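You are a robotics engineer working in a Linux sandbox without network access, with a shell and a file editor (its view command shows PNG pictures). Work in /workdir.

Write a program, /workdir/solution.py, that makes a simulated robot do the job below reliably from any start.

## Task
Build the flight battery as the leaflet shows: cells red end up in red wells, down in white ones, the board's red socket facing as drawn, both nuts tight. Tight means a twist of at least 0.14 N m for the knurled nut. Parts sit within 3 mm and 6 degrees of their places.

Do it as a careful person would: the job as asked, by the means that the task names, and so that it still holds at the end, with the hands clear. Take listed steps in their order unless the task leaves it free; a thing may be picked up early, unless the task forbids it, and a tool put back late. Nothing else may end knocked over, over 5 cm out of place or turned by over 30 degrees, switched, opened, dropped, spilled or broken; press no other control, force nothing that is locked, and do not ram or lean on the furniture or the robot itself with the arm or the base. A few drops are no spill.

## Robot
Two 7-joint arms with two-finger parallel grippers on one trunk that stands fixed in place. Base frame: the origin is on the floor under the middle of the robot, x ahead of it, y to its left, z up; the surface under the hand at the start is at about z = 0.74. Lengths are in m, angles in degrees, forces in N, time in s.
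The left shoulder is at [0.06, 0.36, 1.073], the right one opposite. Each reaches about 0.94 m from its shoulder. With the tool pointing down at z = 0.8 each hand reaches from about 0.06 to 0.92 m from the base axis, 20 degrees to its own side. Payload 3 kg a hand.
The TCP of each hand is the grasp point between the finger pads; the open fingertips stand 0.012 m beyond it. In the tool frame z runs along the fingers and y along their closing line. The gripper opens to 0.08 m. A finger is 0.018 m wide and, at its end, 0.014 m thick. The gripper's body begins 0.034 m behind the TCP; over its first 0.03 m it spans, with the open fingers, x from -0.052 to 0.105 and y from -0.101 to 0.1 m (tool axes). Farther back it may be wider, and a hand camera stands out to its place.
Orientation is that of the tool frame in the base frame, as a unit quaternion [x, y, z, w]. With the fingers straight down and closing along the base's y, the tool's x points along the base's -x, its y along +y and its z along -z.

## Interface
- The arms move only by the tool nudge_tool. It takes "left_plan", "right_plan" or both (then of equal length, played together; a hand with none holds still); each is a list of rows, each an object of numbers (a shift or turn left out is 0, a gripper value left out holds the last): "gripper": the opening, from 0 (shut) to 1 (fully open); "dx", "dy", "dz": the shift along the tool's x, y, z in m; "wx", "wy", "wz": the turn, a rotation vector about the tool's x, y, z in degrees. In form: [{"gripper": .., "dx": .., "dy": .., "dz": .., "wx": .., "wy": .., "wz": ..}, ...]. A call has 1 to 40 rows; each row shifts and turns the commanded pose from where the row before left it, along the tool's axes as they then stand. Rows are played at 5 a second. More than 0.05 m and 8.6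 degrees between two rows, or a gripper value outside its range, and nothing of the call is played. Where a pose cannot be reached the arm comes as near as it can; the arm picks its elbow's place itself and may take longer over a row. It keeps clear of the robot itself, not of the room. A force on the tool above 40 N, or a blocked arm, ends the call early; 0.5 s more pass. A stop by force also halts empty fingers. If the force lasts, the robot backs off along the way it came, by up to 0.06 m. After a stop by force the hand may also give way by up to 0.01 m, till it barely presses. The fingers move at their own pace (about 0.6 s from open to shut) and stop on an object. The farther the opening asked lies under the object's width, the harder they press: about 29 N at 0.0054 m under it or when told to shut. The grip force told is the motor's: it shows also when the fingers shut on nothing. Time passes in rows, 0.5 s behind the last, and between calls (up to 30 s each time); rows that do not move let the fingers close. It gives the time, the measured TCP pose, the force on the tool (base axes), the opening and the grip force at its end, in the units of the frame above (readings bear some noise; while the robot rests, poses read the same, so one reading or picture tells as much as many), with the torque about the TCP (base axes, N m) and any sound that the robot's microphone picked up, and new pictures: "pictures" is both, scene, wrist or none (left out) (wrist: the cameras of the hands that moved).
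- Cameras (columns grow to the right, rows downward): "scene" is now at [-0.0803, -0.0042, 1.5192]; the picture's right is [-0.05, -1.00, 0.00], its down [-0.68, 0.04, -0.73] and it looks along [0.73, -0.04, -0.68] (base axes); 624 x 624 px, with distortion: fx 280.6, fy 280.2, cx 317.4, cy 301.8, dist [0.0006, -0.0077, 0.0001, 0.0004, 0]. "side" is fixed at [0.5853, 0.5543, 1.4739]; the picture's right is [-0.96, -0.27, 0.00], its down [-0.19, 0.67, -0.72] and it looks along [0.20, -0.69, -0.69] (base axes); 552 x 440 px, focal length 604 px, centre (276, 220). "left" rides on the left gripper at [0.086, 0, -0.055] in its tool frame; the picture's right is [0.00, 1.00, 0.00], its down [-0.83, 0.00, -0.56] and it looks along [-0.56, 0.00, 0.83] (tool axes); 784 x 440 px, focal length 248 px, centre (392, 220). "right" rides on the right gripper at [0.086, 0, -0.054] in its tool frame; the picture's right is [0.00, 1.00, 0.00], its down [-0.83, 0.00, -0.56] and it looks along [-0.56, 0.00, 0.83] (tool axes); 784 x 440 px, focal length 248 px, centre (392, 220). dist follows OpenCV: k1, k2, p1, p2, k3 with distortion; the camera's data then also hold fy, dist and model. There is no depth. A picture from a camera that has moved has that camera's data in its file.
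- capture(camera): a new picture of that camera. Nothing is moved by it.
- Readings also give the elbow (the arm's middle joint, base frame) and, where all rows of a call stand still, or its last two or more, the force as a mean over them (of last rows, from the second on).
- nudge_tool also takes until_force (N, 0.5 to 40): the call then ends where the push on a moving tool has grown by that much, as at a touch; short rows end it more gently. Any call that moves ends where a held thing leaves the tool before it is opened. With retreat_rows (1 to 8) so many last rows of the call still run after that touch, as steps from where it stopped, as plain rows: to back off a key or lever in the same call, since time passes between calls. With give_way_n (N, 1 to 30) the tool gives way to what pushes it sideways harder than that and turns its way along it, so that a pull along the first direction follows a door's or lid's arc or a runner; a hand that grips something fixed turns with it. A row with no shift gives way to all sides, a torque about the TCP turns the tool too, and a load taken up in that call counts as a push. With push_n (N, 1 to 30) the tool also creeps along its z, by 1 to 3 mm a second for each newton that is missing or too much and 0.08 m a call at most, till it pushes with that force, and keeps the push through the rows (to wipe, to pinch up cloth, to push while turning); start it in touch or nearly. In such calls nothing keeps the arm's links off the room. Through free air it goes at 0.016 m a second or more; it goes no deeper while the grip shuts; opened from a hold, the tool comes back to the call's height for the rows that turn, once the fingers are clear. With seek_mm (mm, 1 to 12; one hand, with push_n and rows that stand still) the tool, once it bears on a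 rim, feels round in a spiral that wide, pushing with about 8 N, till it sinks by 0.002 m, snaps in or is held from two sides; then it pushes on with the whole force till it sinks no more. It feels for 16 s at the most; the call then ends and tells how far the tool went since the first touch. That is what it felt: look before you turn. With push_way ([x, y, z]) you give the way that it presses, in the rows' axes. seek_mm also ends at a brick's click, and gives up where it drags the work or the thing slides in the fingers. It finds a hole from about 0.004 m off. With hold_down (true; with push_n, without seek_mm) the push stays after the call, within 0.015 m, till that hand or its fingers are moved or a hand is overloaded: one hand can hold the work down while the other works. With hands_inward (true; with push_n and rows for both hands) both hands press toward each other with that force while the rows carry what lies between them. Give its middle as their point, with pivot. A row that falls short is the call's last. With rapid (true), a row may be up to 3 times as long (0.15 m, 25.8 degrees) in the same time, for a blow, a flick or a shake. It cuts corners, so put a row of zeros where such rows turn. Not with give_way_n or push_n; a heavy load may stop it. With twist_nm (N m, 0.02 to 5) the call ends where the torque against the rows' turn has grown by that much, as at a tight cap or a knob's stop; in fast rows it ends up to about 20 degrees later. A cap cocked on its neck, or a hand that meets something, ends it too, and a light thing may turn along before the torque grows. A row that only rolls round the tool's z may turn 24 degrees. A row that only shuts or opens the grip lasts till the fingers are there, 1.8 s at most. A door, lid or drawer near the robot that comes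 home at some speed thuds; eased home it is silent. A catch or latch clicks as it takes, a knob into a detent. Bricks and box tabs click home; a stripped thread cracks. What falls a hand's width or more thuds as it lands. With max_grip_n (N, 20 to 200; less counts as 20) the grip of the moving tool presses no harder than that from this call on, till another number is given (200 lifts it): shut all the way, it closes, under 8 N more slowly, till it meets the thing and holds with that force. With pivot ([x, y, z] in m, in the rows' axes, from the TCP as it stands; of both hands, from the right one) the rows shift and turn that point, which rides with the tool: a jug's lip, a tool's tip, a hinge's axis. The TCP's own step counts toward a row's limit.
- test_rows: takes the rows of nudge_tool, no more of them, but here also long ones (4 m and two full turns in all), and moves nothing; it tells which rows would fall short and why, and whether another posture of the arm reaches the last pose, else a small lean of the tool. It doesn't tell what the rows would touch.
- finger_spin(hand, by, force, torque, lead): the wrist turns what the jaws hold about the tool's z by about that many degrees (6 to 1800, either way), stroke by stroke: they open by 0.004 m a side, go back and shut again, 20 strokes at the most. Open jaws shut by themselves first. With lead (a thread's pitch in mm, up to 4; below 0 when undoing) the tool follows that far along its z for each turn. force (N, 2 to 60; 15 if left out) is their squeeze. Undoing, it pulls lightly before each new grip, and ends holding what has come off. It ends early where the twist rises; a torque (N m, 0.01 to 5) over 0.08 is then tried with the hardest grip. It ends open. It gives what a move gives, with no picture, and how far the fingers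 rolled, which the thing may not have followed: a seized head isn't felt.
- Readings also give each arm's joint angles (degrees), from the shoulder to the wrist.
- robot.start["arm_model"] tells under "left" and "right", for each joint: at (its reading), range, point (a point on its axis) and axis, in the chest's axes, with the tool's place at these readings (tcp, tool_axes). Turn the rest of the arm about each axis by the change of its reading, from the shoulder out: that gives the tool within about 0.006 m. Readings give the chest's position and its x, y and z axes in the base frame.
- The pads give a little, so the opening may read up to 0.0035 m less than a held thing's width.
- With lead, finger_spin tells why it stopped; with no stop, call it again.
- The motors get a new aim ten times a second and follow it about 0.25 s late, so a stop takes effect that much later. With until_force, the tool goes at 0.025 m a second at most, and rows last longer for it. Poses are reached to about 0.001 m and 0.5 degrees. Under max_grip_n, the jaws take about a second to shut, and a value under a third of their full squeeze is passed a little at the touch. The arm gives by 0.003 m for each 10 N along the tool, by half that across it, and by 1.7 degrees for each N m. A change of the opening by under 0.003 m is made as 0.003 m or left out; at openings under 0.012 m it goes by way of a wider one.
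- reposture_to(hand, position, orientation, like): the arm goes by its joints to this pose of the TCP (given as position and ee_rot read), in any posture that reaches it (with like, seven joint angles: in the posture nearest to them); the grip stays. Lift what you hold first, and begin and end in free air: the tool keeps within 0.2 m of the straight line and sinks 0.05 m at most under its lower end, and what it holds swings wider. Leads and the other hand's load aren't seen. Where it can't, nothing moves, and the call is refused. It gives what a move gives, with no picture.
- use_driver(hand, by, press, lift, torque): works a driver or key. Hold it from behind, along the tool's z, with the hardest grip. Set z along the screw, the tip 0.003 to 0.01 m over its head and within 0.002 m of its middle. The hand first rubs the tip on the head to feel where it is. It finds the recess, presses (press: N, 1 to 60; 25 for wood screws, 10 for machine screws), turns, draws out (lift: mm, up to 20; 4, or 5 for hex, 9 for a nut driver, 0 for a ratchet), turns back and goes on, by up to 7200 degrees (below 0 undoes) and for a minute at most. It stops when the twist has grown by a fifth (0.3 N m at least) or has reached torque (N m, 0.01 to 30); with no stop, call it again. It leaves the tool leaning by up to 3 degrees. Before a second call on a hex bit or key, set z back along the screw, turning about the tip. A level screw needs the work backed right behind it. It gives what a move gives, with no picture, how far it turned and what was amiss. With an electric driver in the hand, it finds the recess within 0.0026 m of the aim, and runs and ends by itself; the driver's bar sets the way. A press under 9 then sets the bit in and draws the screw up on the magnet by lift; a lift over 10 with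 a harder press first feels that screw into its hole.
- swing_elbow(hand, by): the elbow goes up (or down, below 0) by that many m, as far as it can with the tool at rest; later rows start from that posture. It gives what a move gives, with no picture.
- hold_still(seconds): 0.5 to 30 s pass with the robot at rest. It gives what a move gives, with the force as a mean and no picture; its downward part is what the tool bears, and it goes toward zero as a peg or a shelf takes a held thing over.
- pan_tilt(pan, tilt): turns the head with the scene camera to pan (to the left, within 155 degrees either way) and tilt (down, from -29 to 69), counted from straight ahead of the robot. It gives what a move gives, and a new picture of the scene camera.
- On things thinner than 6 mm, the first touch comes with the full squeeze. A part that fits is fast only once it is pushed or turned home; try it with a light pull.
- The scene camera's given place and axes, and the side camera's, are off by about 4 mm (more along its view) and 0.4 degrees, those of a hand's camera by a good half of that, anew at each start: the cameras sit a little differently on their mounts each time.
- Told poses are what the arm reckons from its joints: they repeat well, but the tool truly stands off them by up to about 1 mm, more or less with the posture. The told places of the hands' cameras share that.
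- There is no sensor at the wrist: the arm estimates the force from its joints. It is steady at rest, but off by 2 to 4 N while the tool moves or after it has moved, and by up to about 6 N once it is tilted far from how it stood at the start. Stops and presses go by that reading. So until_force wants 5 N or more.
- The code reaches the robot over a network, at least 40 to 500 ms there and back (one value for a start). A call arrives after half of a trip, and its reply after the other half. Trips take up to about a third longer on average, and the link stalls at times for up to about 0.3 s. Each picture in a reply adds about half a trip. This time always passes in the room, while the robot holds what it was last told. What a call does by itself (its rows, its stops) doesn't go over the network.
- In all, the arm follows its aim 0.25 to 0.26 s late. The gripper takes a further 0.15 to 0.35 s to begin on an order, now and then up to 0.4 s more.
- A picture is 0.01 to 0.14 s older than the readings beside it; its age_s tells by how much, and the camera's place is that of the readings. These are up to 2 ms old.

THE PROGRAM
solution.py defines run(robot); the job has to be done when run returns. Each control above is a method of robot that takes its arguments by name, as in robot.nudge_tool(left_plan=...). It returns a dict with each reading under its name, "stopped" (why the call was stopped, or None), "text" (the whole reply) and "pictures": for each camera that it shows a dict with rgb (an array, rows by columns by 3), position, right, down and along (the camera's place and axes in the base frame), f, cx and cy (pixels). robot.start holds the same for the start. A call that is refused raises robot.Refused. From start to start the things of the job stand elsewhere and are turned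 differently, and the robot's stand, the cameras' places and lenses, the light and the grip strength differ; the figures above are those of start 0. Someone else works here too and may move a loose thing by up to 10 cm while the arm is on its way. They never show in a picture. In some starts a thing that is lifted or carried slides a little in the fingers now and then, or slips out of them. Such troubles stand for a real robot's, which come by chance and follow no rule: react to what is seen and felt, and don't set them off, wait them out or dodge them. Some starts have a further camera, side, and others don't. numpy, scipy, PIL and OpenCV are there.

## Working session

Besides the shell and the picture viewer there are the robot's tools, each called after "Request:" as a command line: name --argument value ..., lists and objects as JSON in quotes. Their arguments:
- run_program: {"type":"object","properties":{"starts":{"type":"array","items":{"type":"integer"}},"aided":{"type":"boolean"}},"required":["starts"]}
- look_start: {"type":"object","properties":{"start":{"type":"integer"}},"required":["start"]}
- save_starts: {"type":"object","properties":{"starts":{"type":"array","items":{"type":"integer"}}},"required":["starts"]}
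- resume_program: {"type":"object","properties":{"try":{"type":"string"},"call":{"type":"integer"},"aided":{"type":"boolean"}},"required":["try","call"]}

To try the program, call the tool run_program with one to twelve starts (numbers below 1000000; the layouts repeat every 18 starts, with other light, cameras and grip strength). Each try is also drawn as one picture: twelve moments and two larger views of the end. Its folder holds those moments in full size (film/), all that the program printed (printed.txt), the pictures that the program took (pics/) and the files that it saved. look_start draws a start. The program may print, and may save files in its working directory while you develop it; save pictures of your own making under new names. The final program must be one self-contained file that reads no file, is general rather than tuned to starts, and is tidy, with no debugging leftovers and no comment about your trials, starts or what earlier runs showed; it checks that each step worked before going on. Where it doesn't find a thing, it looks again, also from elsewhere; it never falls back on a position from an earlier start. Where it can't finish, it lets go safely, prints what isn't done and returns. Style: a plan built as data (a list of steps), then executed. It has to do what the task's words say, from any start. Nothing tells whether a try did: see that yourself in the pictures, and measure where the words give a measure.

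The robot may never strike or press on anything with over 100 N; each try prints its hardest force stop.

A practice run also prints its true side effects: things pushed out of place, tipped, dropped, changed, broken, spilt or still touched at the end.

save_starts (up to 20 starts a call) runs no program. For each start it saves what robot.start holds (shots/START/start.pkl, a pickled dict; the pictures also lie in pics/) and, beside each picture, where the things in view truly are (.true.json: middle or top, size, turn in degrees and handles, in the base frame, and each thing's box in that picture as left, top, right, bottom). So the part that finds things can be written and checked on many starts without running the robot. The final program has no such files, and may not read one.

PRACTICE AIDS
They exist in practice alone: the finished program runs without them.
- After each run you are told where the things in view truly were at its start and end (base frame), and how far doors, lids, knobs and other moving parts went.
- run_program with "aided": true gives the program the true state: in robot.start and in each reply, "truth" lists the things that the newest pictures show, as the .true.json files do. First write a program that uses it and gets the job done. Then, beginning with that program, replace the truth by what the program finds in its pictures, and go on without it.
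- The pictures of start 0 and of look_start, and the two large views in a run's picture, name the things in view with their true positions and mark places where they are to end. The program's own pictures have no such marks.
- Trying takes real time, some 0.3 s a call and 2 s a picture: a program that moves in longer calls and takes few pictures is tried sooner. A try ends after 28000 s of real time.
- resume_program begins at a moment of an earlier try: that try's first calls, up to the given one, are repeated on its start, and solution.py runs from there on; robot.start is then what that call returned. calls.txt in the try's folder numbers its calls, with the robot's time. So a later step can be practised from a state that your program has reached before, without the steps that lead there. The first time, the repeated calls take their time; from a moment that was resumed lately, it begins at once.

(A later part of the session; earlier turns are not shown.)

View /workdir/runs/030_start88/film.png

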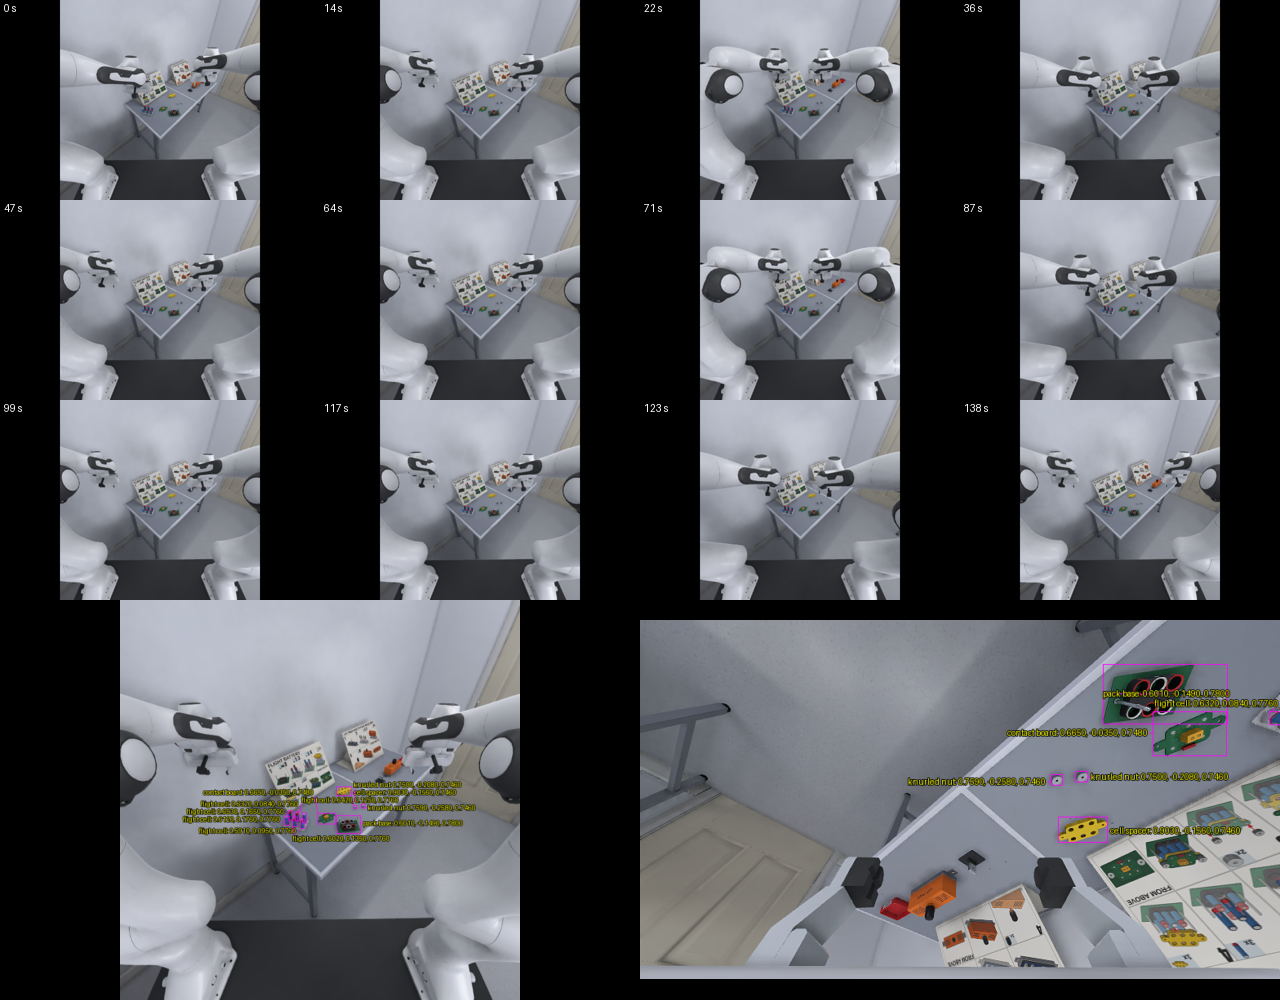

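```bash
cd /workdir; wc -l src/*; cat src/a_geometry* src/b_models*
```

```text
   91 src/a_geometry.py
  209 src/b_models.py
  298 src/c_vision.py
  231 src/d_bench.py
  114 src/e_arms.py
  246 src/f_planning.py
  408 src/g_job.py
   61 src/h_plan.py
 1658 total
"""Builds the flight battery: six cells, the spacer, the board and two nuts.

The parts are found with the hand cameras by fitting simple solid models to
the pictures. Poses are 4 x 4 matrices in the base frame, lengths are in
metres and angles in degrees; the sizes of models are given in millimetres.
"""
import contextlib
import copy
import functools
import itertools
from dataclasses import dataclass, field, replace

import cv2
import numpy as np
from scipy import ndimage
from scipy.spatial.transform import Rotation

MM = 0.001
HANDS = ("left", "right")
TABLE = 0.74


# ---------------------------------------------------------------- geometry

def pose(position=(0, 0, 0), rotation=np.eye(3)):
    matrix = np.eye(4)
    matrix[:3, :3], matrix[:3, 3] = rotation, position
    return matrix


def shift(x=0.0, y=0.0, z=0.0):
    return pose((x, y, z))


def rotated(vector):
    """The turn by a rotation vector in degrees."""
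    return pose(rotation=cv2.Rodrigues(np.radians(vector))[0])


def turn(axis, degrees):
    return rotated(np.eye(3)["xyz".index(axis)] * degrees)


def inverse(frame):
    return pose(-frame[:3, :3].T @ frame[:3, 3], frame[:3, :3].T)


def apply(frame, points):
    return np.asarray(points) @ frame[:3, :3].T + frame[:3, 3]


def unit(vectors):
    return vectors / np.maximum(np.linalg.norm(vectors, axis=-1, keepdims=True), 1e-12)


def wrap(degrees):
    return (degrees + 180) % 360 - 180


def heading(vector):
    return np.degrees(np.arctan2(vector[1], vector[0]))


def distance(a, b):
    return np.linalg.norm(a[:3, 3] - b[:3, 3])


def rotation_between(a, b):
    """Rotation vector in degrees, in the axes of a, that turns a into b."""
    return Rotation.from_matrix(a[:3, :3].T @ b[:3, :3]).as_rotvec(degrees=True)


def angle_between(a, b):
    return np.linalg.norm(rotation_between(a, b))


def flat(x, y, z, yaw=0.0):
    return shift(x, y, z) @ turn("z", yaw)


def raised(frame, by):
    return shift(z=by) @ frame


def lifted(frame, level):
    return raised(frame, max(level - frame[2, 3], 0))


def downward(position, yaw=0.0, pitch=0.0):
    """Tool pose with the fingers down; a positive pitch leans them toward the camera."""
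    return flat(*position, yaw) @ turn("y", 180 + pitch)


# ------------------------------------------------------------------ models

@dataclass(frozen=True)
class Solid:
    """An upright prism whose outline is a rounded rectangle, in millimetres.

    colour names what its edges are found by. Of a "body" the silhouette is
    used, of a "plate" or a "ring" the top edge, and of a "lit" top the edge
    against its shaded flank; a "hole" is a gap in that colour.
    """
    x: float
    y: float
    length: float
    width: float
    corner: float
    low: float
    high: float
    colour: str = ""
    kind: str = "body"

    @property
    def filled(self):
        return self.kind != "hole"

    def outside(self, points):
        """Signed distance of points from the outline, seen from above."""
        inner = np.array([self.length, self.width]) / 2 - self.corner
        q = np.abs(points[..., :2] - (self.x, self.y)) - inner
        return np.linalg.norm(np.maximum(q, 0), axis=-1) + np.minimum(q.max(-1), 0) - self.corner

    def gap(self, points):
        """Signed distance of points from the solid."""
        beside = self.outside(points)
        beyond = np.maximum(self.low - points[..., 2], points[..., 2] - self.high)
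        return np.hypot(beside.clip(0), beyond.clip(0)) + np.maximum(beside, beyond).clip(max=0)

    def outline(self, spacing=2.5):
        """Points around the outline and their outward normals."""
        a, b = self.length / 2 - self.corner, self.width / 2 - self.corner
        points, normals = [], []
        for quarter, (along, across) in enumerate([(b, a), (a, b)] * 2):
            out = turn("z", 90 * quarter)[:2, :2]
            count = round(2 * along / spacing)
            for t in (np.arange(count) + 0.5) / max(count, 1):
                points.append(out @ (across + self.corner, (2 * t - 1) * along))
                normals.append(out[:, 0])
            count = max(round(self.corner * np.pi / 2 / spacing), 5) if self.corner else 0
            for t in (np.arange(count) + 0.5) / max(count, 1):
                normal = out @ (np.cos(t * np.pi / 2), np.sin(t * np.pi / 2))
                points.append(out @ (across, along) + self.corner * normal)
                normals.append(normal)
        return np.array(points) + (self.x, self.y), np.array(normals)

    def edges(self, eye):
        """Edge points as seen from the eye, their tangents, and the way out of the colour."""
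        points, normals = cached_outline(self)
        facing = ((eye[:2] - points) * normals).sum(1) > 0
        outward = np.c_[normals, np.zeros(len(normals))] * (-1 if self.kind == "hole" else 1)
        tangents = np.cross((0, 0, 1), outward)
        top = np.c_[points, np.full(len(points), self.high)]
        if self.kind == "lit":
            return top[facing], tangents[facing], outward[facing]
        if self.kind != "body":
            return top, tangents, outward
        foot = np.c_[points, np.full(len(points), self.low)]
        upper, lower = facing != (eye[2] > self.high), facing != (eye[2] < self.low)
        parts = [(top[upper], tangents[upper], outward[upper] + (0, 0, 1)),
                 (foot[lower], tangents[lower], outward[lower] - (0, 0, 1))]
        if self.length == self.width == 2 * self.corner:
            toward = eye[:2] - (self.x, self.y)
            spread = np.arccos(min(self.corner / np.linalg.norm(toward), 1))
            heights = np.arange(self.low + 1.5, self.high - 1, 2.0)
            for angle in np.radians(heading(toward)) + np.array([-spread, spread]):
                out = np.tile((np.cos(angle), np.sin(angle), 0), (len(heights), 1))
                line = out * self.corner + (self.x, self.y, 0) + np.outer(heights, (0, 0, 1))
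                parts.append((line, np.tile((0, 0, 1.0), (len(heights), 1)), out))
        return tuple(np.vstack(column) for column in zip(*parts))

    def hides(self, points, eye, margin):
        """Which points lie behind or inside this solid as seen from the eye."""
        middle = np.array([self.x, self.y, (self.low + self.high) / 2])
        half = np.array([self.length, self.width, self.high - self.low]) / 2 + margin
        ray = eye - points
        ray[np.abs(ray) < 1e-9] = 1e-9
        a, b = (middle - half - points) / ray, (middle + half - points) / ray
        enter, leave = np.minimum(a, b).max(1).clip(0), np.maximum(a, b).min(1)
        halfway = points + ray * ((enter + leave) / 2)[:, None]
        return (enter < np.minimum(leave, 1)) & (self.outside(halfway) < margin)

    def placed(self, frame):
        """The solid in another frame, in which it still stands upright and square."""
        x, y, z = np.round(apply(frame, (self.x * MM, self.y * MM, 0)) / MM, 1)
        low, high = sorted(z + np.sign(frame[2, 2]) * np.array([self.low, self.high]))
        return replace(self, x=x, y=y, low=low, high=high)

    def corners(self, margin=0.0):
        return np.array([(self.x + a * (self.length / 2 + margin), self.y + b * (self.width / 2 + margin), z)
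                         for a in (-1, 1) for b in (-1, 1) for z in (self.low - margin, self.high + margin)])


cached_outline = functools.lru_cache(maxsize=None)(Solid.outline)


def disc(x, y, diameter, low, high, colour="", kind="body"):
    return Solid(x, y, diameter, diameter, diameter / 2, low, high, colour, kind)


STUDS, STUD_TOP = (-48.0, 48.0), 80.0
WELLS = {(x, y): "red" if (x == 0) == (y > 0) else "white" for y in (-17.5, 17.5) for x in (-24.0, 0.0, 24.0)}
WELL_TOP, WELL_FLOOR = 22.6, 4.7
PLATE = 4.2             # the thickness of the base's plate and of the cell holder's
CELL_END, CELL_WIDTH = 32.5, 18.0
SPACER_SEAT, BOARD_SEAT = 60.0, 71.2
NUT_SEAT, THREAD_START, NUT_HEIGHT, NUT_WIDTH = 73.2, 77.5, 13.0, 19.7

BASE = (Solid(0, 0, 117.4, 73.4, 0, 0, PLATE, "green", "plate"), Solid(0, 0, 72, 58, 11, PLATE, 21),
        *(disc(x, y, 23.5, 21, WELL_TOP, colour, "ring") for (x, y), colour in WELLS.items()),
        *(disc(x, 0, 4, PLATE, STUD_TOP) for x in STUDS))
CELL = (disc(0, 0, 18, -32, 20.4, "blue"), disc(0, 0, 18.2, 20.4, 31.5, "red"),
        disc(0, 0, 7.4, 32.1, 32.1, "red", "hole"), disc(0, 0, 14.5, -32.2, -32.2, "blue", "hole"))
SPACER = (Solid(0, 0, 71.8, 58, 9.5, 9.8, 11.4, "amber"), Solid(0, 0, 114, 20, 8.3, 9.8, 11.4, "amber"),
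          *(disc(x, y, 24, 0.6, 9.8, "amber") for x, y in WELLS),
          *(disc(x, 0, 16, 0.3, 9.8, "amber") for x in STUDS),
          *(disc(x, y, 12.3, 11.4, 11.4, "amber", "hole") for x, y in WELLS),
          *(disc(x, 0, 5.3, 11.4, 11.4, "amber", "hole") for x in STUDS))
BOARD = (Solid(0, 0, 72, 57.6, 9.5, 0, 2, "green"), Solid(0, 0, 113.6, 19, 8, 0, 2, "green"),
         Solid(0, 0, 24.6, 16, 0, 2, 16.5, "amber"), Solid(0, -25.6, 19.8, 5.4, 0, 2, 8.1, "red"),
         *(disc(x, y, 6.8, 2.3, 2.3, "green", "hole") for x, y in WELLS),
         *(disc(x, 0, 5.3, 2, 2, "green", "hole") for x in STUDS))
NUT = (disc(0, 0, NUT_WIDTH, 0, NUT_HEIGHT, "white", "lit"), disc(0, 0, 4.5, 0, NUT_HEIGHT, "white", "hole"))
VEILED = (BASE[0], Solid(0, 0, 72, 58, 9, PLATE, 75), Solid(0, 0, 116, 20, 9, 60, 90))    # a pack, however full
SLEEVE = (disc(0, 0, 24, 0, 12),)     # one of the cell holder's, above its plate


@functools.lru_cache(maxsize=None)
def surface(solids):
    """Points on the faces and flanks of a model, in metres."""
    points = []
    for solid in solids:
        if solid.filled:
            rim, middle = solid.outline(4.0)[0], np.array([solid.x, solid.y])
            face = np.vstack([rim, (rim[::3] + middle) / 2, middle])
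            points += [np.c_[face, np.full(len(face), z)] for z in (solid.low, solid.high)]
            points += [np.c_[rim, np.full(len(rim), z)][::3] for z in np.arange(solid.low + 9, solid.high - 4, 9)]
    return np.vstack(points) * MM


def lowest(solids, frame):
    return min(apply(frame, solid.corners() * MM)[:, 2].min() for solid in solids)


@dataclass(frozen=True)
class Grip:
    """One way to take a resting part; the measures are in millimetres."""
    tips: float         # the height of the fingertips above the part's foot
    yaws: tuple
    opening: float
    width: float
    x: float = 0.0
    y: float = 0.0
    cost: float = 0.0
    makeshift: bool = False     # whether it only serves to take the part elsewhere


@dataclass(frozen=True, eq=False)
class Rest:
    """One way in which a part can rest on the table."""
    name: str
    solids: tuple       # the part's model
    top: tuple          # what it looks like from above
    period: int         # the turn after which it looks the same; 0 if it is round
    grips: tuple
    lie: np.ndarray = field(default_factory=pose)   # the model's frame over its foot


ALL_ROUND = tuple(range(0, 360, 15))
BY_THE_TOP = (Grip(46, ALL_ROUND, 28, CELL_WIDTH),)
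BY_AN_END = tuple(Grip(tips, (yaw,), opening, CELL_WIDTH, x, 0, cost) for yaw, x in ((0, -21), (180, 21))
                  for tips, opening, cost in ((3, 36, 0), (5.5, 27, 4)))
ANYHOW = (*(Grip(5, (0, 180), 26, CELL_WIDTH, x, 0, 0, True) for x in (-30, -14, -7, 0, 7, 14, 30)),
          *(Grip(tips, (90, 270), 75, 2 * CELL_END, 0, 0, tips, True) for tips in (4, 8)))
LYING = Rest("cell", CELL, (Solid(-6, 0, 53, 18, 0, 0, 10, "blue"), Solid(26.5, 0, 12, 18, 0, 0, 10, "red")), 360,
             BY_AN_END + ANYHOW, shift(z=CELL_WIDTH / 2 * MM) @ turn("y", 90))
RESTS = (
    Rest("base", BASE, BASE, 360, tuple(Grip(48, ALL_ROUND, 28, 4, x) for x in STUDS)),
    Rest("cell", CELL, (disc(0, 0, 18, 0, 65, "red"), disc(0, 0, 7, 0, 65, "red", "hole")), 0,
         BY_THE_TOP, shift(z=CELL_END * MM)),
    Rest("cell", CELL, (disc(0, 0, 18, 0, 65, "blue"), disc(0, 0, 13, 0, 65, "blue", "hole")), 0,
         BY_THE_TOP, shift(z=CELL_END * MM) @ turn("x", 180)),
    LYING,
    Rest("spacer", SPACER, SPACER[:2], 180,
         (Grip(2.5, (0, 180), 72, 58), Grip(2, (90,), 80, 72, 0, -24.5, 6), Grip(2, (270,), 80, 72, 0, 24.5, 6))),
    Rest("board", BOARD, BOARD[:4], 360, (Grip(5, (90, 270), 38, 24), Grip(10, (0, 180), 30, 16, cost=3))),
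    Rest("nut", NUT, (), 0, (Grip(3.5, ALL_ROUND, 34, NUT_WIDTH),)),
)
KIT = {"base": 1, "cell": 6, "spacer": 1, "board": 1, "nut": 2}


def finger_solids(opening):
    """The fingers in the tool's frame."""
    half = opening / MM / 2
    return tuple(Solid(0, side * (half + thick / 2), 18, thick, 0, low, high)
                 for side in (-1, 1) for thick, low, high in ((14, -9, 12), (20, -21, -9), (27, -34, -21)))


HAND_BODY = (Solid(0, 0, 54, 202, 10, -100, -34), Solid(-40, 0, 24, 32, 0, -87, -42),
             Solid(91, 0, 34, 30, 0, -100, -49), Solid(50, 0, 50, 40, 0, -100, -60), disc(0, 0, 110, -290, -100))
```

```bash
cd /workdir; cat src/c_vision*
```

```text
# ------------------------------------------------------------------ vision

FULL_COLOUR = {"green": 0.05, "red": 0.12, "amber": 0.12, "blue": 0.08}
FREE_ROWS = 404     # the hand's body fills the rows of a picture below this


class View:
    """A hand camera's picture, with the pose it was taken from."""

    def __init__(self, picture, tool, mount, opening, balance):
        self.tool, self.opening = tool, opening
        self.eye = tool @ mount
        self.focus = picture["f"]
        self.centre = np.array([picture["cx"], picture["cy"]]) - 0.5
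        self.rgb = np.minimum(picture["rgb"][:FREE_ROWS] * balance, 255 * balance.min()).astype(np.float32)
        self.in_front = [(finger_solids(opening), tool)]
        self.layers, self.mask = {}, None

    def behind(self, things):
        """The same view with these things, given as solids with their pose, standing in front of all else."""
        view = copy.copy(self)
        view.in_front, view.mask = self.in_front + things, None
        return view

    def project(self, points):
        local = apply(inverse(self.eye), points)
        return self.centre + self.focus * local[..., :2] / np.maximum(local[..., 2:], 1e-3)

    def within(self, pixels, border=3):
        return ((pixels > border) & (pixels < np.array(self.rgb.shape[1::-1]) - 1 - border)).all(-1)

    def amount(self, colour):
        """How much of the colour each pixel holds, in grey levels."""
        if colour not in self.layers:
            r, g, b = cv2.split(self.rgb)
            self.layers[colour] = np.maximum(0, {
                "green": lambda: g - np.maximum(r, b),
                "red": lambda: r - g - np.abs(g - b),
                "amber": lambda: np.minimum(r, g) - b,
                "blue": lambda: b - np.maximum(r, g),
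                "black": lambda: 255 - (r + g + b) / 3,
                "white": lambda: np.minimum(np.minimum(r, g), b),
            }[colour]())
        return self.layers[colour]

    def share(self, colour):
        """From 0 where a pixel lacks the colour to 1 where it plainly has it."""
        return (self.amount(colour) / (sum(cv2.split(self.rgb)) + 30) / FULL_COLOUR[colour]).clip(0, 1)

    def sample(self, layer, pixels):
        pixels = pixels.astype(np.float32)
        return cv2.remap(layer, pixels[..., 0], pixels[..., 1], cv2.INTER_LINEAR,
                         borderMode=cv2.BORDER_REPLICATE)

    def open_pixels(self):
        """1 where the fingers, and what they hold, leave the picture free."""
        if self.mask is None:
            self.mask = np.ones(self.rgb.shape[:2], np.float32)
            for solids, frame in self.in_front:
                for solid in solids:
                    corners = self.project(apply(frame, solid.corners(1.5) * MM)).round().astype(np.int32)
                    cv2.fillConvexPoly(self.mask, cv2.convexHull(corners), 0)
        return self.mask

    def from_above(self, layer, points):
        """The layer's values at a grid of points, and where the view has any."""
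        pixels = self.project(points)
        return self.sample(layer, pixels), self.within(pixels) * (self.sample(self.open_pixels(), pixels) > 0.99)

    def hidden(self, points, things, margin):
        """Which points the things, given as solids with their pose, hide from this view."""
        hidden = np.zeros(len(points), bool)
        for solids, frame in things:
            back = inverse(frame)
            local, eye = apply(back, points) / MM, apply(back, self.eye[:3, 3]) / MM
            for solid in solids:
                if solid.filled:
                    hidden |= solid.hides(local, eye, margin)
        return hidden


def visible_edges(view, solids, frame, others=()):
    """The model's edges that the view can show: points, tangents, ways out and colours."""
    eye = apply(inverse(frame), view.eye[:3, 3]) / MM
    found = {number: solid.edges(eye) for number, solid in enumerate(solids) if solid.colour}
    points, tangents, outward = (np.vstack(column) for column in zip(*found.values()))
    owners = np.repeat(list(found), [len(edges[0]) for edges in found.values()])
    colours, filled = (np.array(column)[owners] for column in zip(*((s.colour, s.filled) for s in solids)))
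    world, toward = apply(frame, points * MM), unit(eye - points)
    keep = view.within(view.project(world)) & ~view.hidden(world, [*view.in_front, *others], 1.0)
    for number, solid in enumerate(solids):
        if solid.filled:
            # An edge is lost behind any solid, and also in front of one of its own colour.
            depth = np.where(filled & (colours == solid.colour), -150, 0.1)
            beside = points + 0.3 * outward + depth[:, None] * toward
            keep[keep] = (owners[keep] == number) | ~solid.hides(beside[keep], eye, 0.0)
    return points[keep] * MM, tangents[keep], outward[keep], colours[keep]


def match_edges(view, frame, edges, reach):
    """Seeks each edge across itself: its normal in the picture, its offset, and whether it showed."""
    points, tangents, outward, colours = edges
    pixels = view.project(apply(frame, points))
    along = unit(view.project(apply(frame, points + 1e-4 * tangents)) - pixels)
    normals = along[:, ::-1] * (1, -1)
    out = view.project(apply(frame, points + 1e-4 * outward)) - pixels
    normals *= np.sign((out * normals).sum(1))[:, None]
    steps = np.arange(-reach - 1.5, reach + 1.6, 0.5)
    lines = pixels[:, None] + steps[:, None] * normals[:, None]
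    falls = np.zeros((len(points), len(steps) - 4))
    for colour in set(colours):
        mine = colours == colour
        profile = sum(view.sample(view.amount(colour), lines[mine] + side * along[mine, None])
                      for side in (-1, 0, 1)) / 3
        falls[mine] = profile[:, :-4] + profile[:, 1:-3] - profile[:, 3:-1] - profile[:, 4:]
    nearness = 1 - 0.5 * (steps[3:-3] / reach) ** 2
    best = (falls[:, 1:-1] * nearness).argmax(1) + 1
    before, peak, after = (falls[np.arange(len(best)), best + k] for k in (-1, 0, 1))
    offsets = steps[best + 2] + (0.25 * (before - after) / np.minimum(before - 2 * peak + after, -1e-6)).clip(-1, 1)
    showed = (peak > np.where(np.isin(colours, ("white", "black")), 25, 10)) & (peak >= np.maximum(before, after) * 0.97)
    return normals, offsets, showed


@dataclass
class Fit:
    pose: np.ndarray
    quality: float      # the share of the visible edges that lie where the model has them
    count: int          # how many edge points that are


def fit(views, solids, start, spread, others=(), reaches=(6, 4, 3, 2, 2), edges_of=visible_edges):
    """Moves the model onto its edges in the views.

    spread tells how far off the start may be, along the model's axes in
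    millimetres and about them in degrees.
    """
    scale = np.array(spread, float) * np.repeat([MM, np.pi / 180], 3)
    frame, moved = start, np.zeros(6)
    for reach in reaches:
        slopes, offsets, seen = [], [], 0
        for view in views:
            edges = edges_of(view, solids, frame, others)
            if not len(edges[0]):
                continue
            normals, offset, showed = match_edges(view, frame, edges, reach)
            points, normals = edges[0][showed], normals[showed]
            here = view.project(apply(frame, points))
            nudges = [np.tile(axis, (len(points), 1)) for axis in np.eye(3)]
            nudges += [np.cross(axis, points) for axis in np.eye(3)]
            slopes.append(np.column_stack([((view.project(apply(frame, points + 1e-5 * nudge)) - here)
                                            * normals).sum(1) / 1e-5 for nudge in nudges]) * scale)
            offsets.append(offset[showed])
            seen += len(showed)
        if sum(map(len, offsets)) < 6:
            return Fit(start, 0.0, 0)
        slopes, offsets = np.vstack(slopes), np.concatenate(offsets)
        step = np.zeros(6)
        for tolerance in np.linspace(reach, max(reach / 4, 0.5), 5):
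            weights = 1 / (1 + ((offsets - slopes @ step) / tolerance) ** 2) ** 2
            step = np.linalg.solve(slopes.T @ (slopes * weights[:, None]) + np.eye(6),
                                   slopes.T @ (weights * offsets) - moved)
        moved += step
        change = moved * scale
        frame = start @ pose(change[:3], Rotation.from_rotvec(change[3:]).as_matrix())
    count = int((np.abs(offsets - slopes @ step) < 1.0).sum())
    return Fit(frame, count / seen, count)


def pad_edges(view, *_):
    """The edges of the black finger pads that face the hand's camera."""
    half = view.opening / MM / 2
    front, back, top, tip = 8.9, -7.65, -5.9, 9.5
    rows = []
    for side in (-1, 1):
        rows += [((front, side * (half + 9.43), z), (0, 0, 1), (0, side, 0)) for z in np.linspace(-4, 8, 12)]
        rows += [((x, side * (half + 7.97), top), (1, 0, 0), (0, side, 0)) for x in np.linspace(-6, 7, 12)]
        for y in side * (half + np.linspace(1.5, 7, 6)):
            rows += [((front, y, tip), (0, 1, 0), (0, 0, 1)), ((back, y, top), (0, 1, 0), (-1, 0, 0))]
    points, tangents, outward = np.array(rows, float).transpose(1, 0, 2)
    return points * MM, tangents, outward, np.full(len(rows), "black")


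def true_mount(view):
    """Where the camera really sits on the tool, judged by the fingers it sees; None if they don't show."""
    starts = [view.tool @ shift(0, y, z) for y in (0, -3 * MM, 3 * MM) for z in (0, -3 * MM, 3 * MM)]
    best = max((fit([view], (), start, (4, 4, 4, 0.25, 0.01, 0.25), reaches=(10, 6, 4, 2, 2), edges_of=pad_edges)
                for start in starts), key=lambda result: result.quality)
    return inverse(best.pose) @ view.eye if best.quality > 0.65 else None


def table_grid(window, step):
    xs, ys = np.arange(window[0], window[1], step), np.arange(window[2], window[3], step)
    return np.stack(np.meshgrid(xs, ys, [TABLE], indexing="ij"), -1)[:, :, 0]


@functools.lru_cache(maxsize=None)
def stencil(top, colour, height, yaw, step):
    """Weights that respond to the colour inside the top faces at this height and to its lack beside them."""
    band = 4 * step / MM
    reach = max(np.hypot(abs(s.x) + s.length / 2, abs(s.y) + s.width / 2) for s in top) + band
    ticks = np.arange(-round(reach * MM / step), round(reach * MM / step) + 1) * step / MM
    points = np.stack(np.meshgrid(ticks, ticks, indexing="ij"), -1) @ turn("z", yaw)[:2, :2]

    def nearest(solids):
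        return np.min([s.outside(points) for s in solids] + [np.full(points.shape[:2], np.inf)], 0)

    mine = [s for s in top if (s.colour, s.high) == (colour, height)]
    faces, holes = nearest([s for s in mine if s.filled]), nearest([s for s in mine if not s.filled])
    covers = nearest([s for s in top if s.filled and s.high > height])
    alike = nearest([s for s in top if s.filled and s.colour == colour])
    inside = (faces < 0) & (holes > 0) & (covers > 0)
    if any(s.kind == "ring" for s in mine):
        inside &= faces > -3
    lacks = [area / area.sum() for area in ((faces < band) & (alike > 0), holes < 0) if area.any()]
    if inside.sum() * (step / MM) ** 2 < 70:
        return None
    return (inside / inside.sum() - sum(lacks) / len(lacks)).astype(np.float32)


def mean_from_above(views, layer_of, points):
    values, known = zip(*(view.from_above(layer_of(view), points) for view in views))
    return (np.sum(np.multiply(values, known), 0) / np.sum(known, 0).clip(1)).astype(np.float32)


def colour_scores(views, top, points, step, yaws):
    """How well the top faces' colours are met at each grid point, for each yaw."""
    faces = {(s.colour, s.high) for s in top if s.filled and s.colour in FULL_COLOUR}
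    maps = {(colour, height): mean_from_above(views, lambda view: view.share(colour), points + (0, 0, height * MM))
            for colour, height in faces}
    scores = []
    for yaw in yaws:
        stencils = {face: stencil(top, *face, yaw, step) for face in faces}
        scores.append(np.mean([cv2.filter2D(maps[face], -1, weights)
                               for face, weights in stencils.items() if weights is not None], 0))
    return np.array(scores)


def nut_scores(views, points, step):
    """How much each grid point looks like a dark hole in a plain, bright, colourless ring."""
    ticks = np.arange(-6, 7) * step / MM
    ring = (np.abs(np.hypot(*np.meshgrid(ticks, ticks)) - 5.8) < 0.8).astype(np.uint8)
    top = points + (0, 0, NUT_HEIGHT * MM)
    scores = []
    for view in views:
        level, known = view.from_above(view.amount("white") / np.median(view.amount("white")), top)
        tint, _ = view.from_above(np.max([view.share(colour) for colour in FULL_COLOUR], 0), top)
        darkest, brightest = cv2.erode(level, ring), cv2.dilate(level, ring)
        score = (darkest - level - (brightest - darkest) / 2) / darkest.clip(0.7)
        score = score.clip(0) * cv2.erode(known.astype(np.uint8), ring) * (cv2.blur(tint, (15, 15)) < 0.3)
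        scores.append(2 * cv2.dilate(score, np.ones((3, 3))) + 0.2 * score)
    return np.sort(scores, 0)[-3:].mean(0, keepdims=True)


def scan(views, rest, window, allowed, most, level=0.0):
    """Likely feet of a part that rests in the window, this high over the table; the likeliest first."""
    step = 3 * MM if rest.period else 1.25 * MM
    points, yaws = table_grid(window, step) + (0, 0, level), range(0, rest.period or 1, 10)
    scores = colour_scores(views, rest.top, points, step, yaws) if rest.top else nut_scores(views, points, step)
    best, which = scores.max(0), scores.argmax(0)
    return [flat(*points[peak], yaws[which[peak]]) for peak in peaks(best * allowed(points), most)]


def peaks(scores, most):
    found = np.argwhere((scores == ndimage.maximum_filter(scores, 13)) & (scores > 0.1))
    return sorted(map(tuple, found), key=lambda peak: -scores[peak])[:most]


def leaning_cells(views, window, allowed, most, known):
    """Likely poses of cells that lean any way at all: a red cap with blue next to it, of no known thing."""
    masked = {colour: [view.behind([([s for s in solids if s.colour == colour], frame) for solids, frame in known])
                       for view in views] for colour in ("red", "blue")}

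    def colour_at(colour, points):
        return mean_from_above(masked[colour], lambda view: view.share(colour), points)

    grid = table_grid(window, 3 * MM)
    points = np.array([grid + (0, 0, height * MM) for height in range(9, 100, 5)])
    red = ndimage.uniform_filter([colour_at("red", layer) * allowed(grid) for layer in points], 3)
    turns = [turn("z", yaw) @ turn("y", tilt) for yaw in range(0, 360, 8) for tilt in range(2, 180, 8)]
    poses = []
    for peak in peaks(red, most):
        bodies = points[peak] - np.array([np.outer((15, 27, 39, 51), way[:3, 2]) for way in turns]) * MM
        blue = colour_at("blue", bodies).mean(1) * (bodies[:, -1, 2] > TABLE + 4 * MM)
        if blue.max() > 0.5:
            poses.append(pose(points[peak]) @ turns[blue.argmax()] @ shift(z=-26 * MM))
    return poses


def plain_regions(view):
    """Numbers the large, even areas of a picture, such as the table top; all else is 0."""
    logs = cv2.GaussianBlur(np.log(view.rgb + 20), (0, 0), 1.0)
    slope = np.hypot(*np.gradient(logs, axis=(0, 1))).max(2)
    plain = cv2.erode(((slope < 0.02) * view.open_pixels()).astype(np.uint8), np.ones((3, 3)))
    _, labels, stats, _ = cv2.connectedComponentsWithStats(plain, connectivity=4)
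    labels *= stats[labels, cv2.CC_STAT_AREA] > 6000
    return cv2.dilate(labels.astype(np.float32), np.ones((5, 5)))
```

```bash
cd /workdir; cat src/d_bench* src/e_arms*
```

```text
# ------------------------------------------------------------------- bench

WINDOW, GRID = (0.40, 1.14, -0.62, 0.54), 0.005
HEAP_HEIGHT, LEAFLET_HEIGHT, LEAFLET_SLOPE = 0.016, 0.27, 2.75
SEEN, WELL_SEEN = 0.45, 0.65        # qualities of a fit
FAR_REACHES, NEAR_REACHES = (6, 4, 3, 2, 2), (9, 6, 4, 2, 2)
NEARBY = [shift(x * MM, y * MM) for x, y in ((0, 0), (5, 0), (-5, 0), (0, 5), (0, -5))]


@dataclass(eq=False)
class Part:
    rest: Rest
    pose: np.ndarray        # in the base frame, or in the tool's while it is held
    quality: float = 1.0    # how well it was seen
    askew: bool = False     # whether it leans on something

    @property
    def name(self):
        return self.rest.name

    @property
    def solids(self):
        return self.rest.solids

    @property
    def foot(self):
        return self.pose @ inverse(self.rest.lie)


def nearest_rest(name, frame):
    """The rest that a part in this pose comes nearest to, and the pose rolled to suit it if the part is round."""
    if name in ("cell", "nut"):
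        axis = frame[:3, 2]
        frame = flat(*frame[:3, 3], heading(axis)) @ turn("y", np.degrees(np.arccos(axis[2].clip(-1, 1))))
    rest = max((rest for rest in RESTS if rest.name == name), key=lambda rest: frame[2, :3] @ rest.lie[2, :3])
    foot = frame @ inverse(rest.lie)
    return rest, frame if rest.period else foot @ turn("z", -heading(foot[:3, 0])) @ rest.lie


def sighting(views, guess, others, reaches):
    """A part as the views nearest to it show it, if it is about where it is guessed to be."""
    upright = np.abs(guess.rest.lie[2, :3])
    spread = (4, 4, 4, 6, 6, 6) if guess.askew else (*(4 - 3.7 * upright), *(0.01 + 6 * upright))
    facing = [view for view in views if view.within(view.project(guess.pose[:3, 3]))]
    nearest, start = sorted(facing, key=lambda view: distance(view.eye, guess.pose))[:3], guess.pose
    if not nearest:
        return replace(guess, quality=0.0)
    if guess.askew:
        start = fit(nearest, guess.solids, start, (6, 6, 6, 10, 10, 10), others, (12, 9, 6, 4)).pose
    fits = sorted((fit([view], guess.solids, start, spread, others, reaches) for view in nearest),
                  key=lambda result: -result.quality)
    seen = replace(guess, pose=fits[0].pose, quality=np.mean([result.quality for result in fits[:2]]))
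    if seen.askew:
        seen.rest, seen.pose = nearest_rest(seen.name, seen.pose)
        seen.pose = raised(seen.pose, max(TABLE - lowest(seen.solids, seen.pose), 0))
        seen.quality -= 0.1     # the freer fit has to be plainly the better one
    return seen


def best_of(parts):
    return max(parts, key=lambda part: part.quality)


class Bench:
    """What is known of the table and of the things on it."""

    def __init__(self):
        self.parts = []         # all that rest on the table, the pack among them
        self.pack = None        # the base, with all that is built onto it
        self.built = []         # the seats that are filled
        self.grid = table_grid(WINDOW, GRID)
        self.heights = np.zeros(self.grid.shape[:2])    # of the things that are no parts
        self.top = np.ones(self.grid.shape[:2], bool)   # the stretch of table that the kit lies on
        self.sleeves = []
        self.mapped = False

    @staticmethod
    def at(layer, points):
        index = ((points[..., :2] - WINDOW[::2]) / GRID).round().astype(int).clip(0, np.array(layer.shape) - 1)
        return layer[index[..., 0], index[..., 1]]

    def named(self, name):
        return [part for part in self.parts if part.name == name]

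    def wanted(self, name):
        """How many such parts are not built in yet."""
        return KIT[name] - sum(seat.name == name for seat in self.built)

    def missing(self):
        return [name for name in KIT if len(self.named(name)) < self.wanted(name)]

    def fill(self, seat, filled=True):
        """Notes whether a seat holds its part."""
        self.built = [each for each in self.built if each is not seat] + [seat] * filled
        solids = sum((each.solids for each in self.built), BASE)
        self.pack.rest = replace(self.pack.rest, solids=solids, top=solids)

    def things(self, *but):
        """The models of the resting parts with their poses."""
        return [(part.solids, part.pose) for part in self.parts if part not in but]

    def obstacles(self, *but):
        """Points on the resting parts and on all that is no part."""
        heaps = (self.grid + self.heights[..., None] * (0, 0, 1))[::2, ::2][self.heights[::2, ::2] > 0]
        things = self.things(*but) + [(SLEEVE, foot) for foot in self.sleeves]
        return np.vstack([heaps, *(apply(frame, surface(solids)) for solids, frame in things)])

    def footprint(self, things):
        """How far each grid point is from the things, seen from above."""
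        taken = np.zeros(self.grid.shape[:2], np.uint8)
        for solids, frame in things:
            cells = ((apply(frame, surface(solids))[:, :2] - WINDOW[::2]) / GRID).round().astype(np.int32)
            cv2.fillConvexPoly(taken, cv2.convexHull(cells[:, ::-1].copy()), 1)
        return ndimage.distance_transform_edt(taken == 0) * GRID if things else np.ones(taken.shape)

    def free_space(self, *but):
        """How far each grid point is from the parts, from all that is no part and from the table's edge."""
        return np.minimum(self.footprint(self.things(*but)),
                          GRID * ndimage.distance_transform_edt(self.top & (self.heights == 0)))

    def on_pack(self, frame):
        local = apply(inverse(self.pack.pose), frame[:3, 3]) / MM
        return self.pack in self.parts and BASE[0].outside(local) < 0

    def resting(self, rest, foot):
        """A part that rests flat at this place, on the table or on the plate that is there."""
        if rest.name == "base" or not self.mapped:
            on_plate = rest.name == "cell"
        else:
            on_plate = self.at(self.heights, foot[:3, 3]) > 0 or self.on_pack(foot)
        foot = flat(*foot[:2, 3], TABLE + on_plate * PLATE * MM, heading(foot[:3, 0]))
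        return Part(rest, foot @ rest.lie, askew=rest is LYING)

    def look_for(self, part, view):
        """A resting part as a close view shows it: at its place, else near it, else leaning there."""
        others = self.things(part)
        if part is self.pack:
            return self.look_for_pack([view], others, NEAR_REACHES)
        guesses = [self.resting(part.rest, part.foot)] + [part] * part.askew
        seen = best_of(sighting([view], guess, others, NEAR_REACHES) for guess in guesses)
        if seen.quality < WELL_SEEN:
            seen = best_of(sighting([view], replace(guess, pose=by @ guess.pose), others, NEAR_REACHES)
                           for guess in guesses for by in NEARBY)
        if seen.quality < WELL_SEEN:
            seen = best_of([seen, sighting([view], replace(seen, askew=True), others, NEAR_REACHES)])
        return seen

    def look_for_pack(self, views, others, reaches):
        """The pack as the views show it: at its place, else farther off, and by its plate if something covers it."""
        pack, veiled = self.pack, replace(self.pack.rest, solids=VEILED, top=VEILED, period=180)
        seen = sighting(views, self.resting(pack.rest, pack.pose), others, reaches)
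        if seen.quality < WELL_SEEN:
            window = np.repeat(pack.pose[:2, 3], 2) + (-0.2, 0.2, -0.2, 0.2)
            for foot in [by @ pack.pose for by in NEARBY] + scan(views, veiled, window, lambda points: True, 3):
                foot = foot @ turn("z", 180 * (foot[:3, 0] @ pack.pose[:3, 0] < 0))
                whole, plate = (sighting(views, self.resting(rest, foot), others, reaches)
                                for rest in (pack.rest, veiled))
                seen = best_of([seen, whole, Part(pack.rest, plate.pose, min(plate.quality - 0.2, SEEN + 0.03))])
        return seen

    def read(self, views):
        """Finds the parts anew, and maps the table unless that is done."""
        regions = [plain_regions(view) for view in views]
        bare, seen = np.any([(known * plain > 0.5, known > 0) for plain, known in (
            view.from_above(np.sign(numbers), self.grid) for view, numbers in zip(views, regions))], 0)
        likely = (ndimage.distance_transform_edt(~bare) * GRID < 0.055) & ndimage.binary_dilation(~bare)
        if self.mapped:
            likely = self.heights < 0.04
        self.parts = []
        for name in KIT:
            self.parts += self.find(views, name, likely)
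            if not self.parts:
                return
            self.pack = self.parts[0]
        if not self.mapped:
            self.map_table(views, regions, seen & ~bare)

    def find(self, views, name, likely):
        """The parts of this name: those that rest flat and, if they are too few, those that lean or lie higher."""
        wanted, others = self.wanted(name), self.things(*self.parts[1:])
        if name == "base" and self.built:
            return self.distinct([self.look_for_pack(views, others, FAR_REACHES)])
        rests = [rest for rest in RESTS if rest.name == name]
        taken = [(seat.solids, self.pack.pose) for seat in self.built] if name == "cell" and self.mapped else others
        allowed = functools.partial(self.at, likely & (self.footprint(taken) > 0))
        guesses = [self.resting(rest, foot) for rest in rests if wanted
                   for foot in scan(views, rest, WINDOW, allowed, wanted + 2, (name == "cell") * 2 * MM)]
        found = self.distinct([sighting(views, guess, others, FAR_REACHES) for guess in guesses])
        if self.mapped and name != "base" and sum(part.quality > WELL_SEEN for part in found) < wanted:
            guesses = self.strays(views, rests[0], functools.partial(self.at, likely & self.top), wanted + 3)
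            found = self.distinct(found + [sighting(views, guess, others, NEAR_REACHES) for guess in guesses])
        return found[:wanted]

    def strays(self, views, rest, allowed, most):
        """Guesses at parts that have fallen onto other things."""
        if rest.name == "cell":
            return [Part(*nearest_rest("cell", frame), askew=True)
                    for frame in leaning_cells(views, WINDOW, allowed, most, self.things())]
        return [Part(rest, foot, askew=True) for level in (5, 12, 22, 45, 73)
                for foot in scan(views, rest, WINDOW, allowed, 2, level * MM)]

    @staticmethod
    def distinct(parts):
        kept = []
        for part in sorted(parts, key=lambda part: -part.quality):
            if part.quality > SEEN and all(distance(part.pose, rival.pose) > 0.017 for rival in kept):
                kept.append(part)
        return kept

    def map_table(self, views, regions, covered):
        """Takes what covers the table for the holder if cells stand on it, else for a heap as steep as a leaflet."""
        ring = apply(self.pack.pose, [turn("z", yaw)[:3, 0] * 0.09 for yaw in range(0, 360, 2)])
        votes = np.zeros(self.grid.shape[:2])
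        for view, numbers in zip(views, regions):
            around, known = view.from_above(numbers, ring[None])
            around = around[(known > 0) & (around > 0)].round().astype(int)
            if len(around):
                table = (numbers == np.bincount(around).argmax()).astype(np.float32)
                votes += np.prod(view.from_above(table, self.grid), 0)
        top = np.zeros(votes.shape, np.uint8)
        cv2.fillConvexPoly(top, cv2.convexHull(cv2.findNonZero((votes > 1.5).astype(np.uint8))), 1)
        self.top, cells = top > 0, self.named("cell")
        self.sleeves = [cell.foot for cell in cells]
        group = tuple(disc(*cell.pose[:2, 3] / MM, CELL_WIDTH, 0, 0) for cell in cells)
        from_cells = self.footprint([(group, pose())] if cells else [])
        covered = ndimage.binary_opening(covered & (self.footprint(self.things(*cells)) > 0.012), np.ones((6, 6)))
        heaps = covered & (from_cells > 0.03)
        slopes = LEAFLET_SLOPE * GRID * (ndimage.distance_transform_edt(heaps) - 1)
        self.heights = np.where(heaps, slopes.clip(HEAP_HEIGHT, LEAFLET_HEIGHT), (from_cells < 0.013) * PLATE * MM)


# -------------------------------------------------------------------- arms

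SIDE = {"left": 1, "right": -1}
FULL_OPENING = 0.08
STILL = {"dz": 0.0}
PLAIN_POSTURE = [0, 12, 0, 105, 0, 62, 0]


class Setback(Exception):
    """A step went wrong in a way that another attempt may mend."""


def other(hand):
    return "right" if hand == "left" else "left"


def shoulder(hand):
    return np.array([0.06, 0.36 * SIDE[hand], 1.073])


def lean_and_yaw(hand, tool):
    """A tool's lean from straight down, as a rotation vector, and its yaw as the wrist winds to it."""
    x, y, z = tool[:3, 2]
    lean = unit(np.array([y, -x, 0])) * np.degrees(np.arctan2(np.hypot(x, y), -z))
    upright = (rotated(-lean) @ tool)[:3, 0]
    middle = unwound_yaw(hand, tool[:3, 3])
    return lean, middle + wrap(heading(-upright) - middle)


def unwound_yaw(hand, position):
    """The yaw at which the wrist is in the middle of its range."""
    return heading(position - shoulder(hand)) - 45 * SIDE[hand]


def poses_between(hand, start, end, stride):
    """Tool poses along the straight way, close enough together to be rows."""
    (lean, yaw), (last_lean, last_yaw) = lean_and_yaw(hand, start), lean_and_yaw(hand, end)
    angle = np.linalg.norm(last_lean - lean) + abs(last_yaw - yaw)
    count = int(max(distance(start, end) / stride, angle / 8)) + 1
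    return [pose(start[:3, 3] + t * (end[:3, 3] - start[:3, 3])) @ rotated(lean + t * (last_lean - lean))
            @ downward((0, 0, 0), yaw + t * (last_yaw - yaw)) for t in np.arange(1, count + 1) / count]


def row(start, end):
    values = *apply(inverse(start), end[:3, 3]), *rotation_between(start, end)
    return dict(zip(("dx", "dy", "dz", "wx", "wy", "wz"), map(float, values)))


def jaws(opening):
    return {"gripper": opening / FULL_OPENING}


class Arms:
    """Both arms with their cameras, as the latest reply tells them."""

    def __init__(self, robot):
        self.robot, self.reply = robot, robot.start
        self.mounts, self.balances, self.calibrated = {}, {}, set()
        for hand in HANDS:
            picture = robot.start["pictures"][hand]
            eye = pose(picture["position"], np.column_stack([picture[axis] for axis in ("right", "down", "along")]))
            self.mounts[hand] = inverse(self.tool(hand)) @ eye

    def tool(self, hand):
        return pose(self.reply[f"{hand}_position"], Rotation.from_quat(self.reply[f"{hand}_ee_rot"]).as_matrix())

    def opening(self, hand):
        return self.reply[f"{hand}_gripper_width"]

    def view(self, hand):
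        """The picture that came with the latest reply."""
        return View(self.reply["pictures"][hand], self.tool(hand), self.mounts[hand],
                    self.opening(hand), self.balances.get(hand, np.ones(3)))

    def calibrate(self):
        """Learns from the latest pictures where the cameras really sit and what they make of the grey table."""
        for hand in HANDS:
            view = self.view(hand)
            if hand not in self.balances:
                colours, known = view.from_above(view.rgb, table_grid((0.58, 0.82, -0.3, 0.2), 0.01))
                grey = np.median(colours[known > 0], axis=0)
                self.balances[hand] = grey.mean() / grey
            if hand not in self.calibrated and (mount := true_mount(view)) is not None:
                self.mounts[hand] = mount
                self.calibrated.add(hand)

    def unwind(self, hand):
        """Brings a shoulder that has twisted itself back to a plain posture, with the tool where it is."""
        joints = self.reply[f"{hand}_joint angles"]
        if abs(joints[2]) > 35 or joints[1] < -10:
            with contextlib.suppress(self.robot.Refused):
                self.reply = self.robot.reposture_to(hand=hand, position=self.reply[f"{hand}_position"],
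                                                     orientation=self.reply[f"{hand}_ee_rot"], like=PLAIN_POSTURE)

    def rows(self, hand, way, stride=0.04):
        """The rows that lead from where the tool stands through the poses of the way."""
        poses = [self.tool(hand)]
        for end in way:
            poses += poses_between(hand, poses[-1], end, stride)
        return [row(a, b) for a, b in itertools.pairwise(poses)]

    def play(self, plans, look=False, **options):
        """Plays each hand's rows; tells whether they were stopped."""
        length = max(map(len, plans.values())) + look
        for first in range(0, length, 40):
            last = min(first + 40, length)
            self.reply = self.robot.nudge_tool(
                **{f"{hand}_plan": (rows + [STILL] * length)[first:last] for hand, rows in plans.items()},
                pictures="wrist" if look and last == length else "none", **options)
            if self.reply["stopped"]:
                return True
        return False
```

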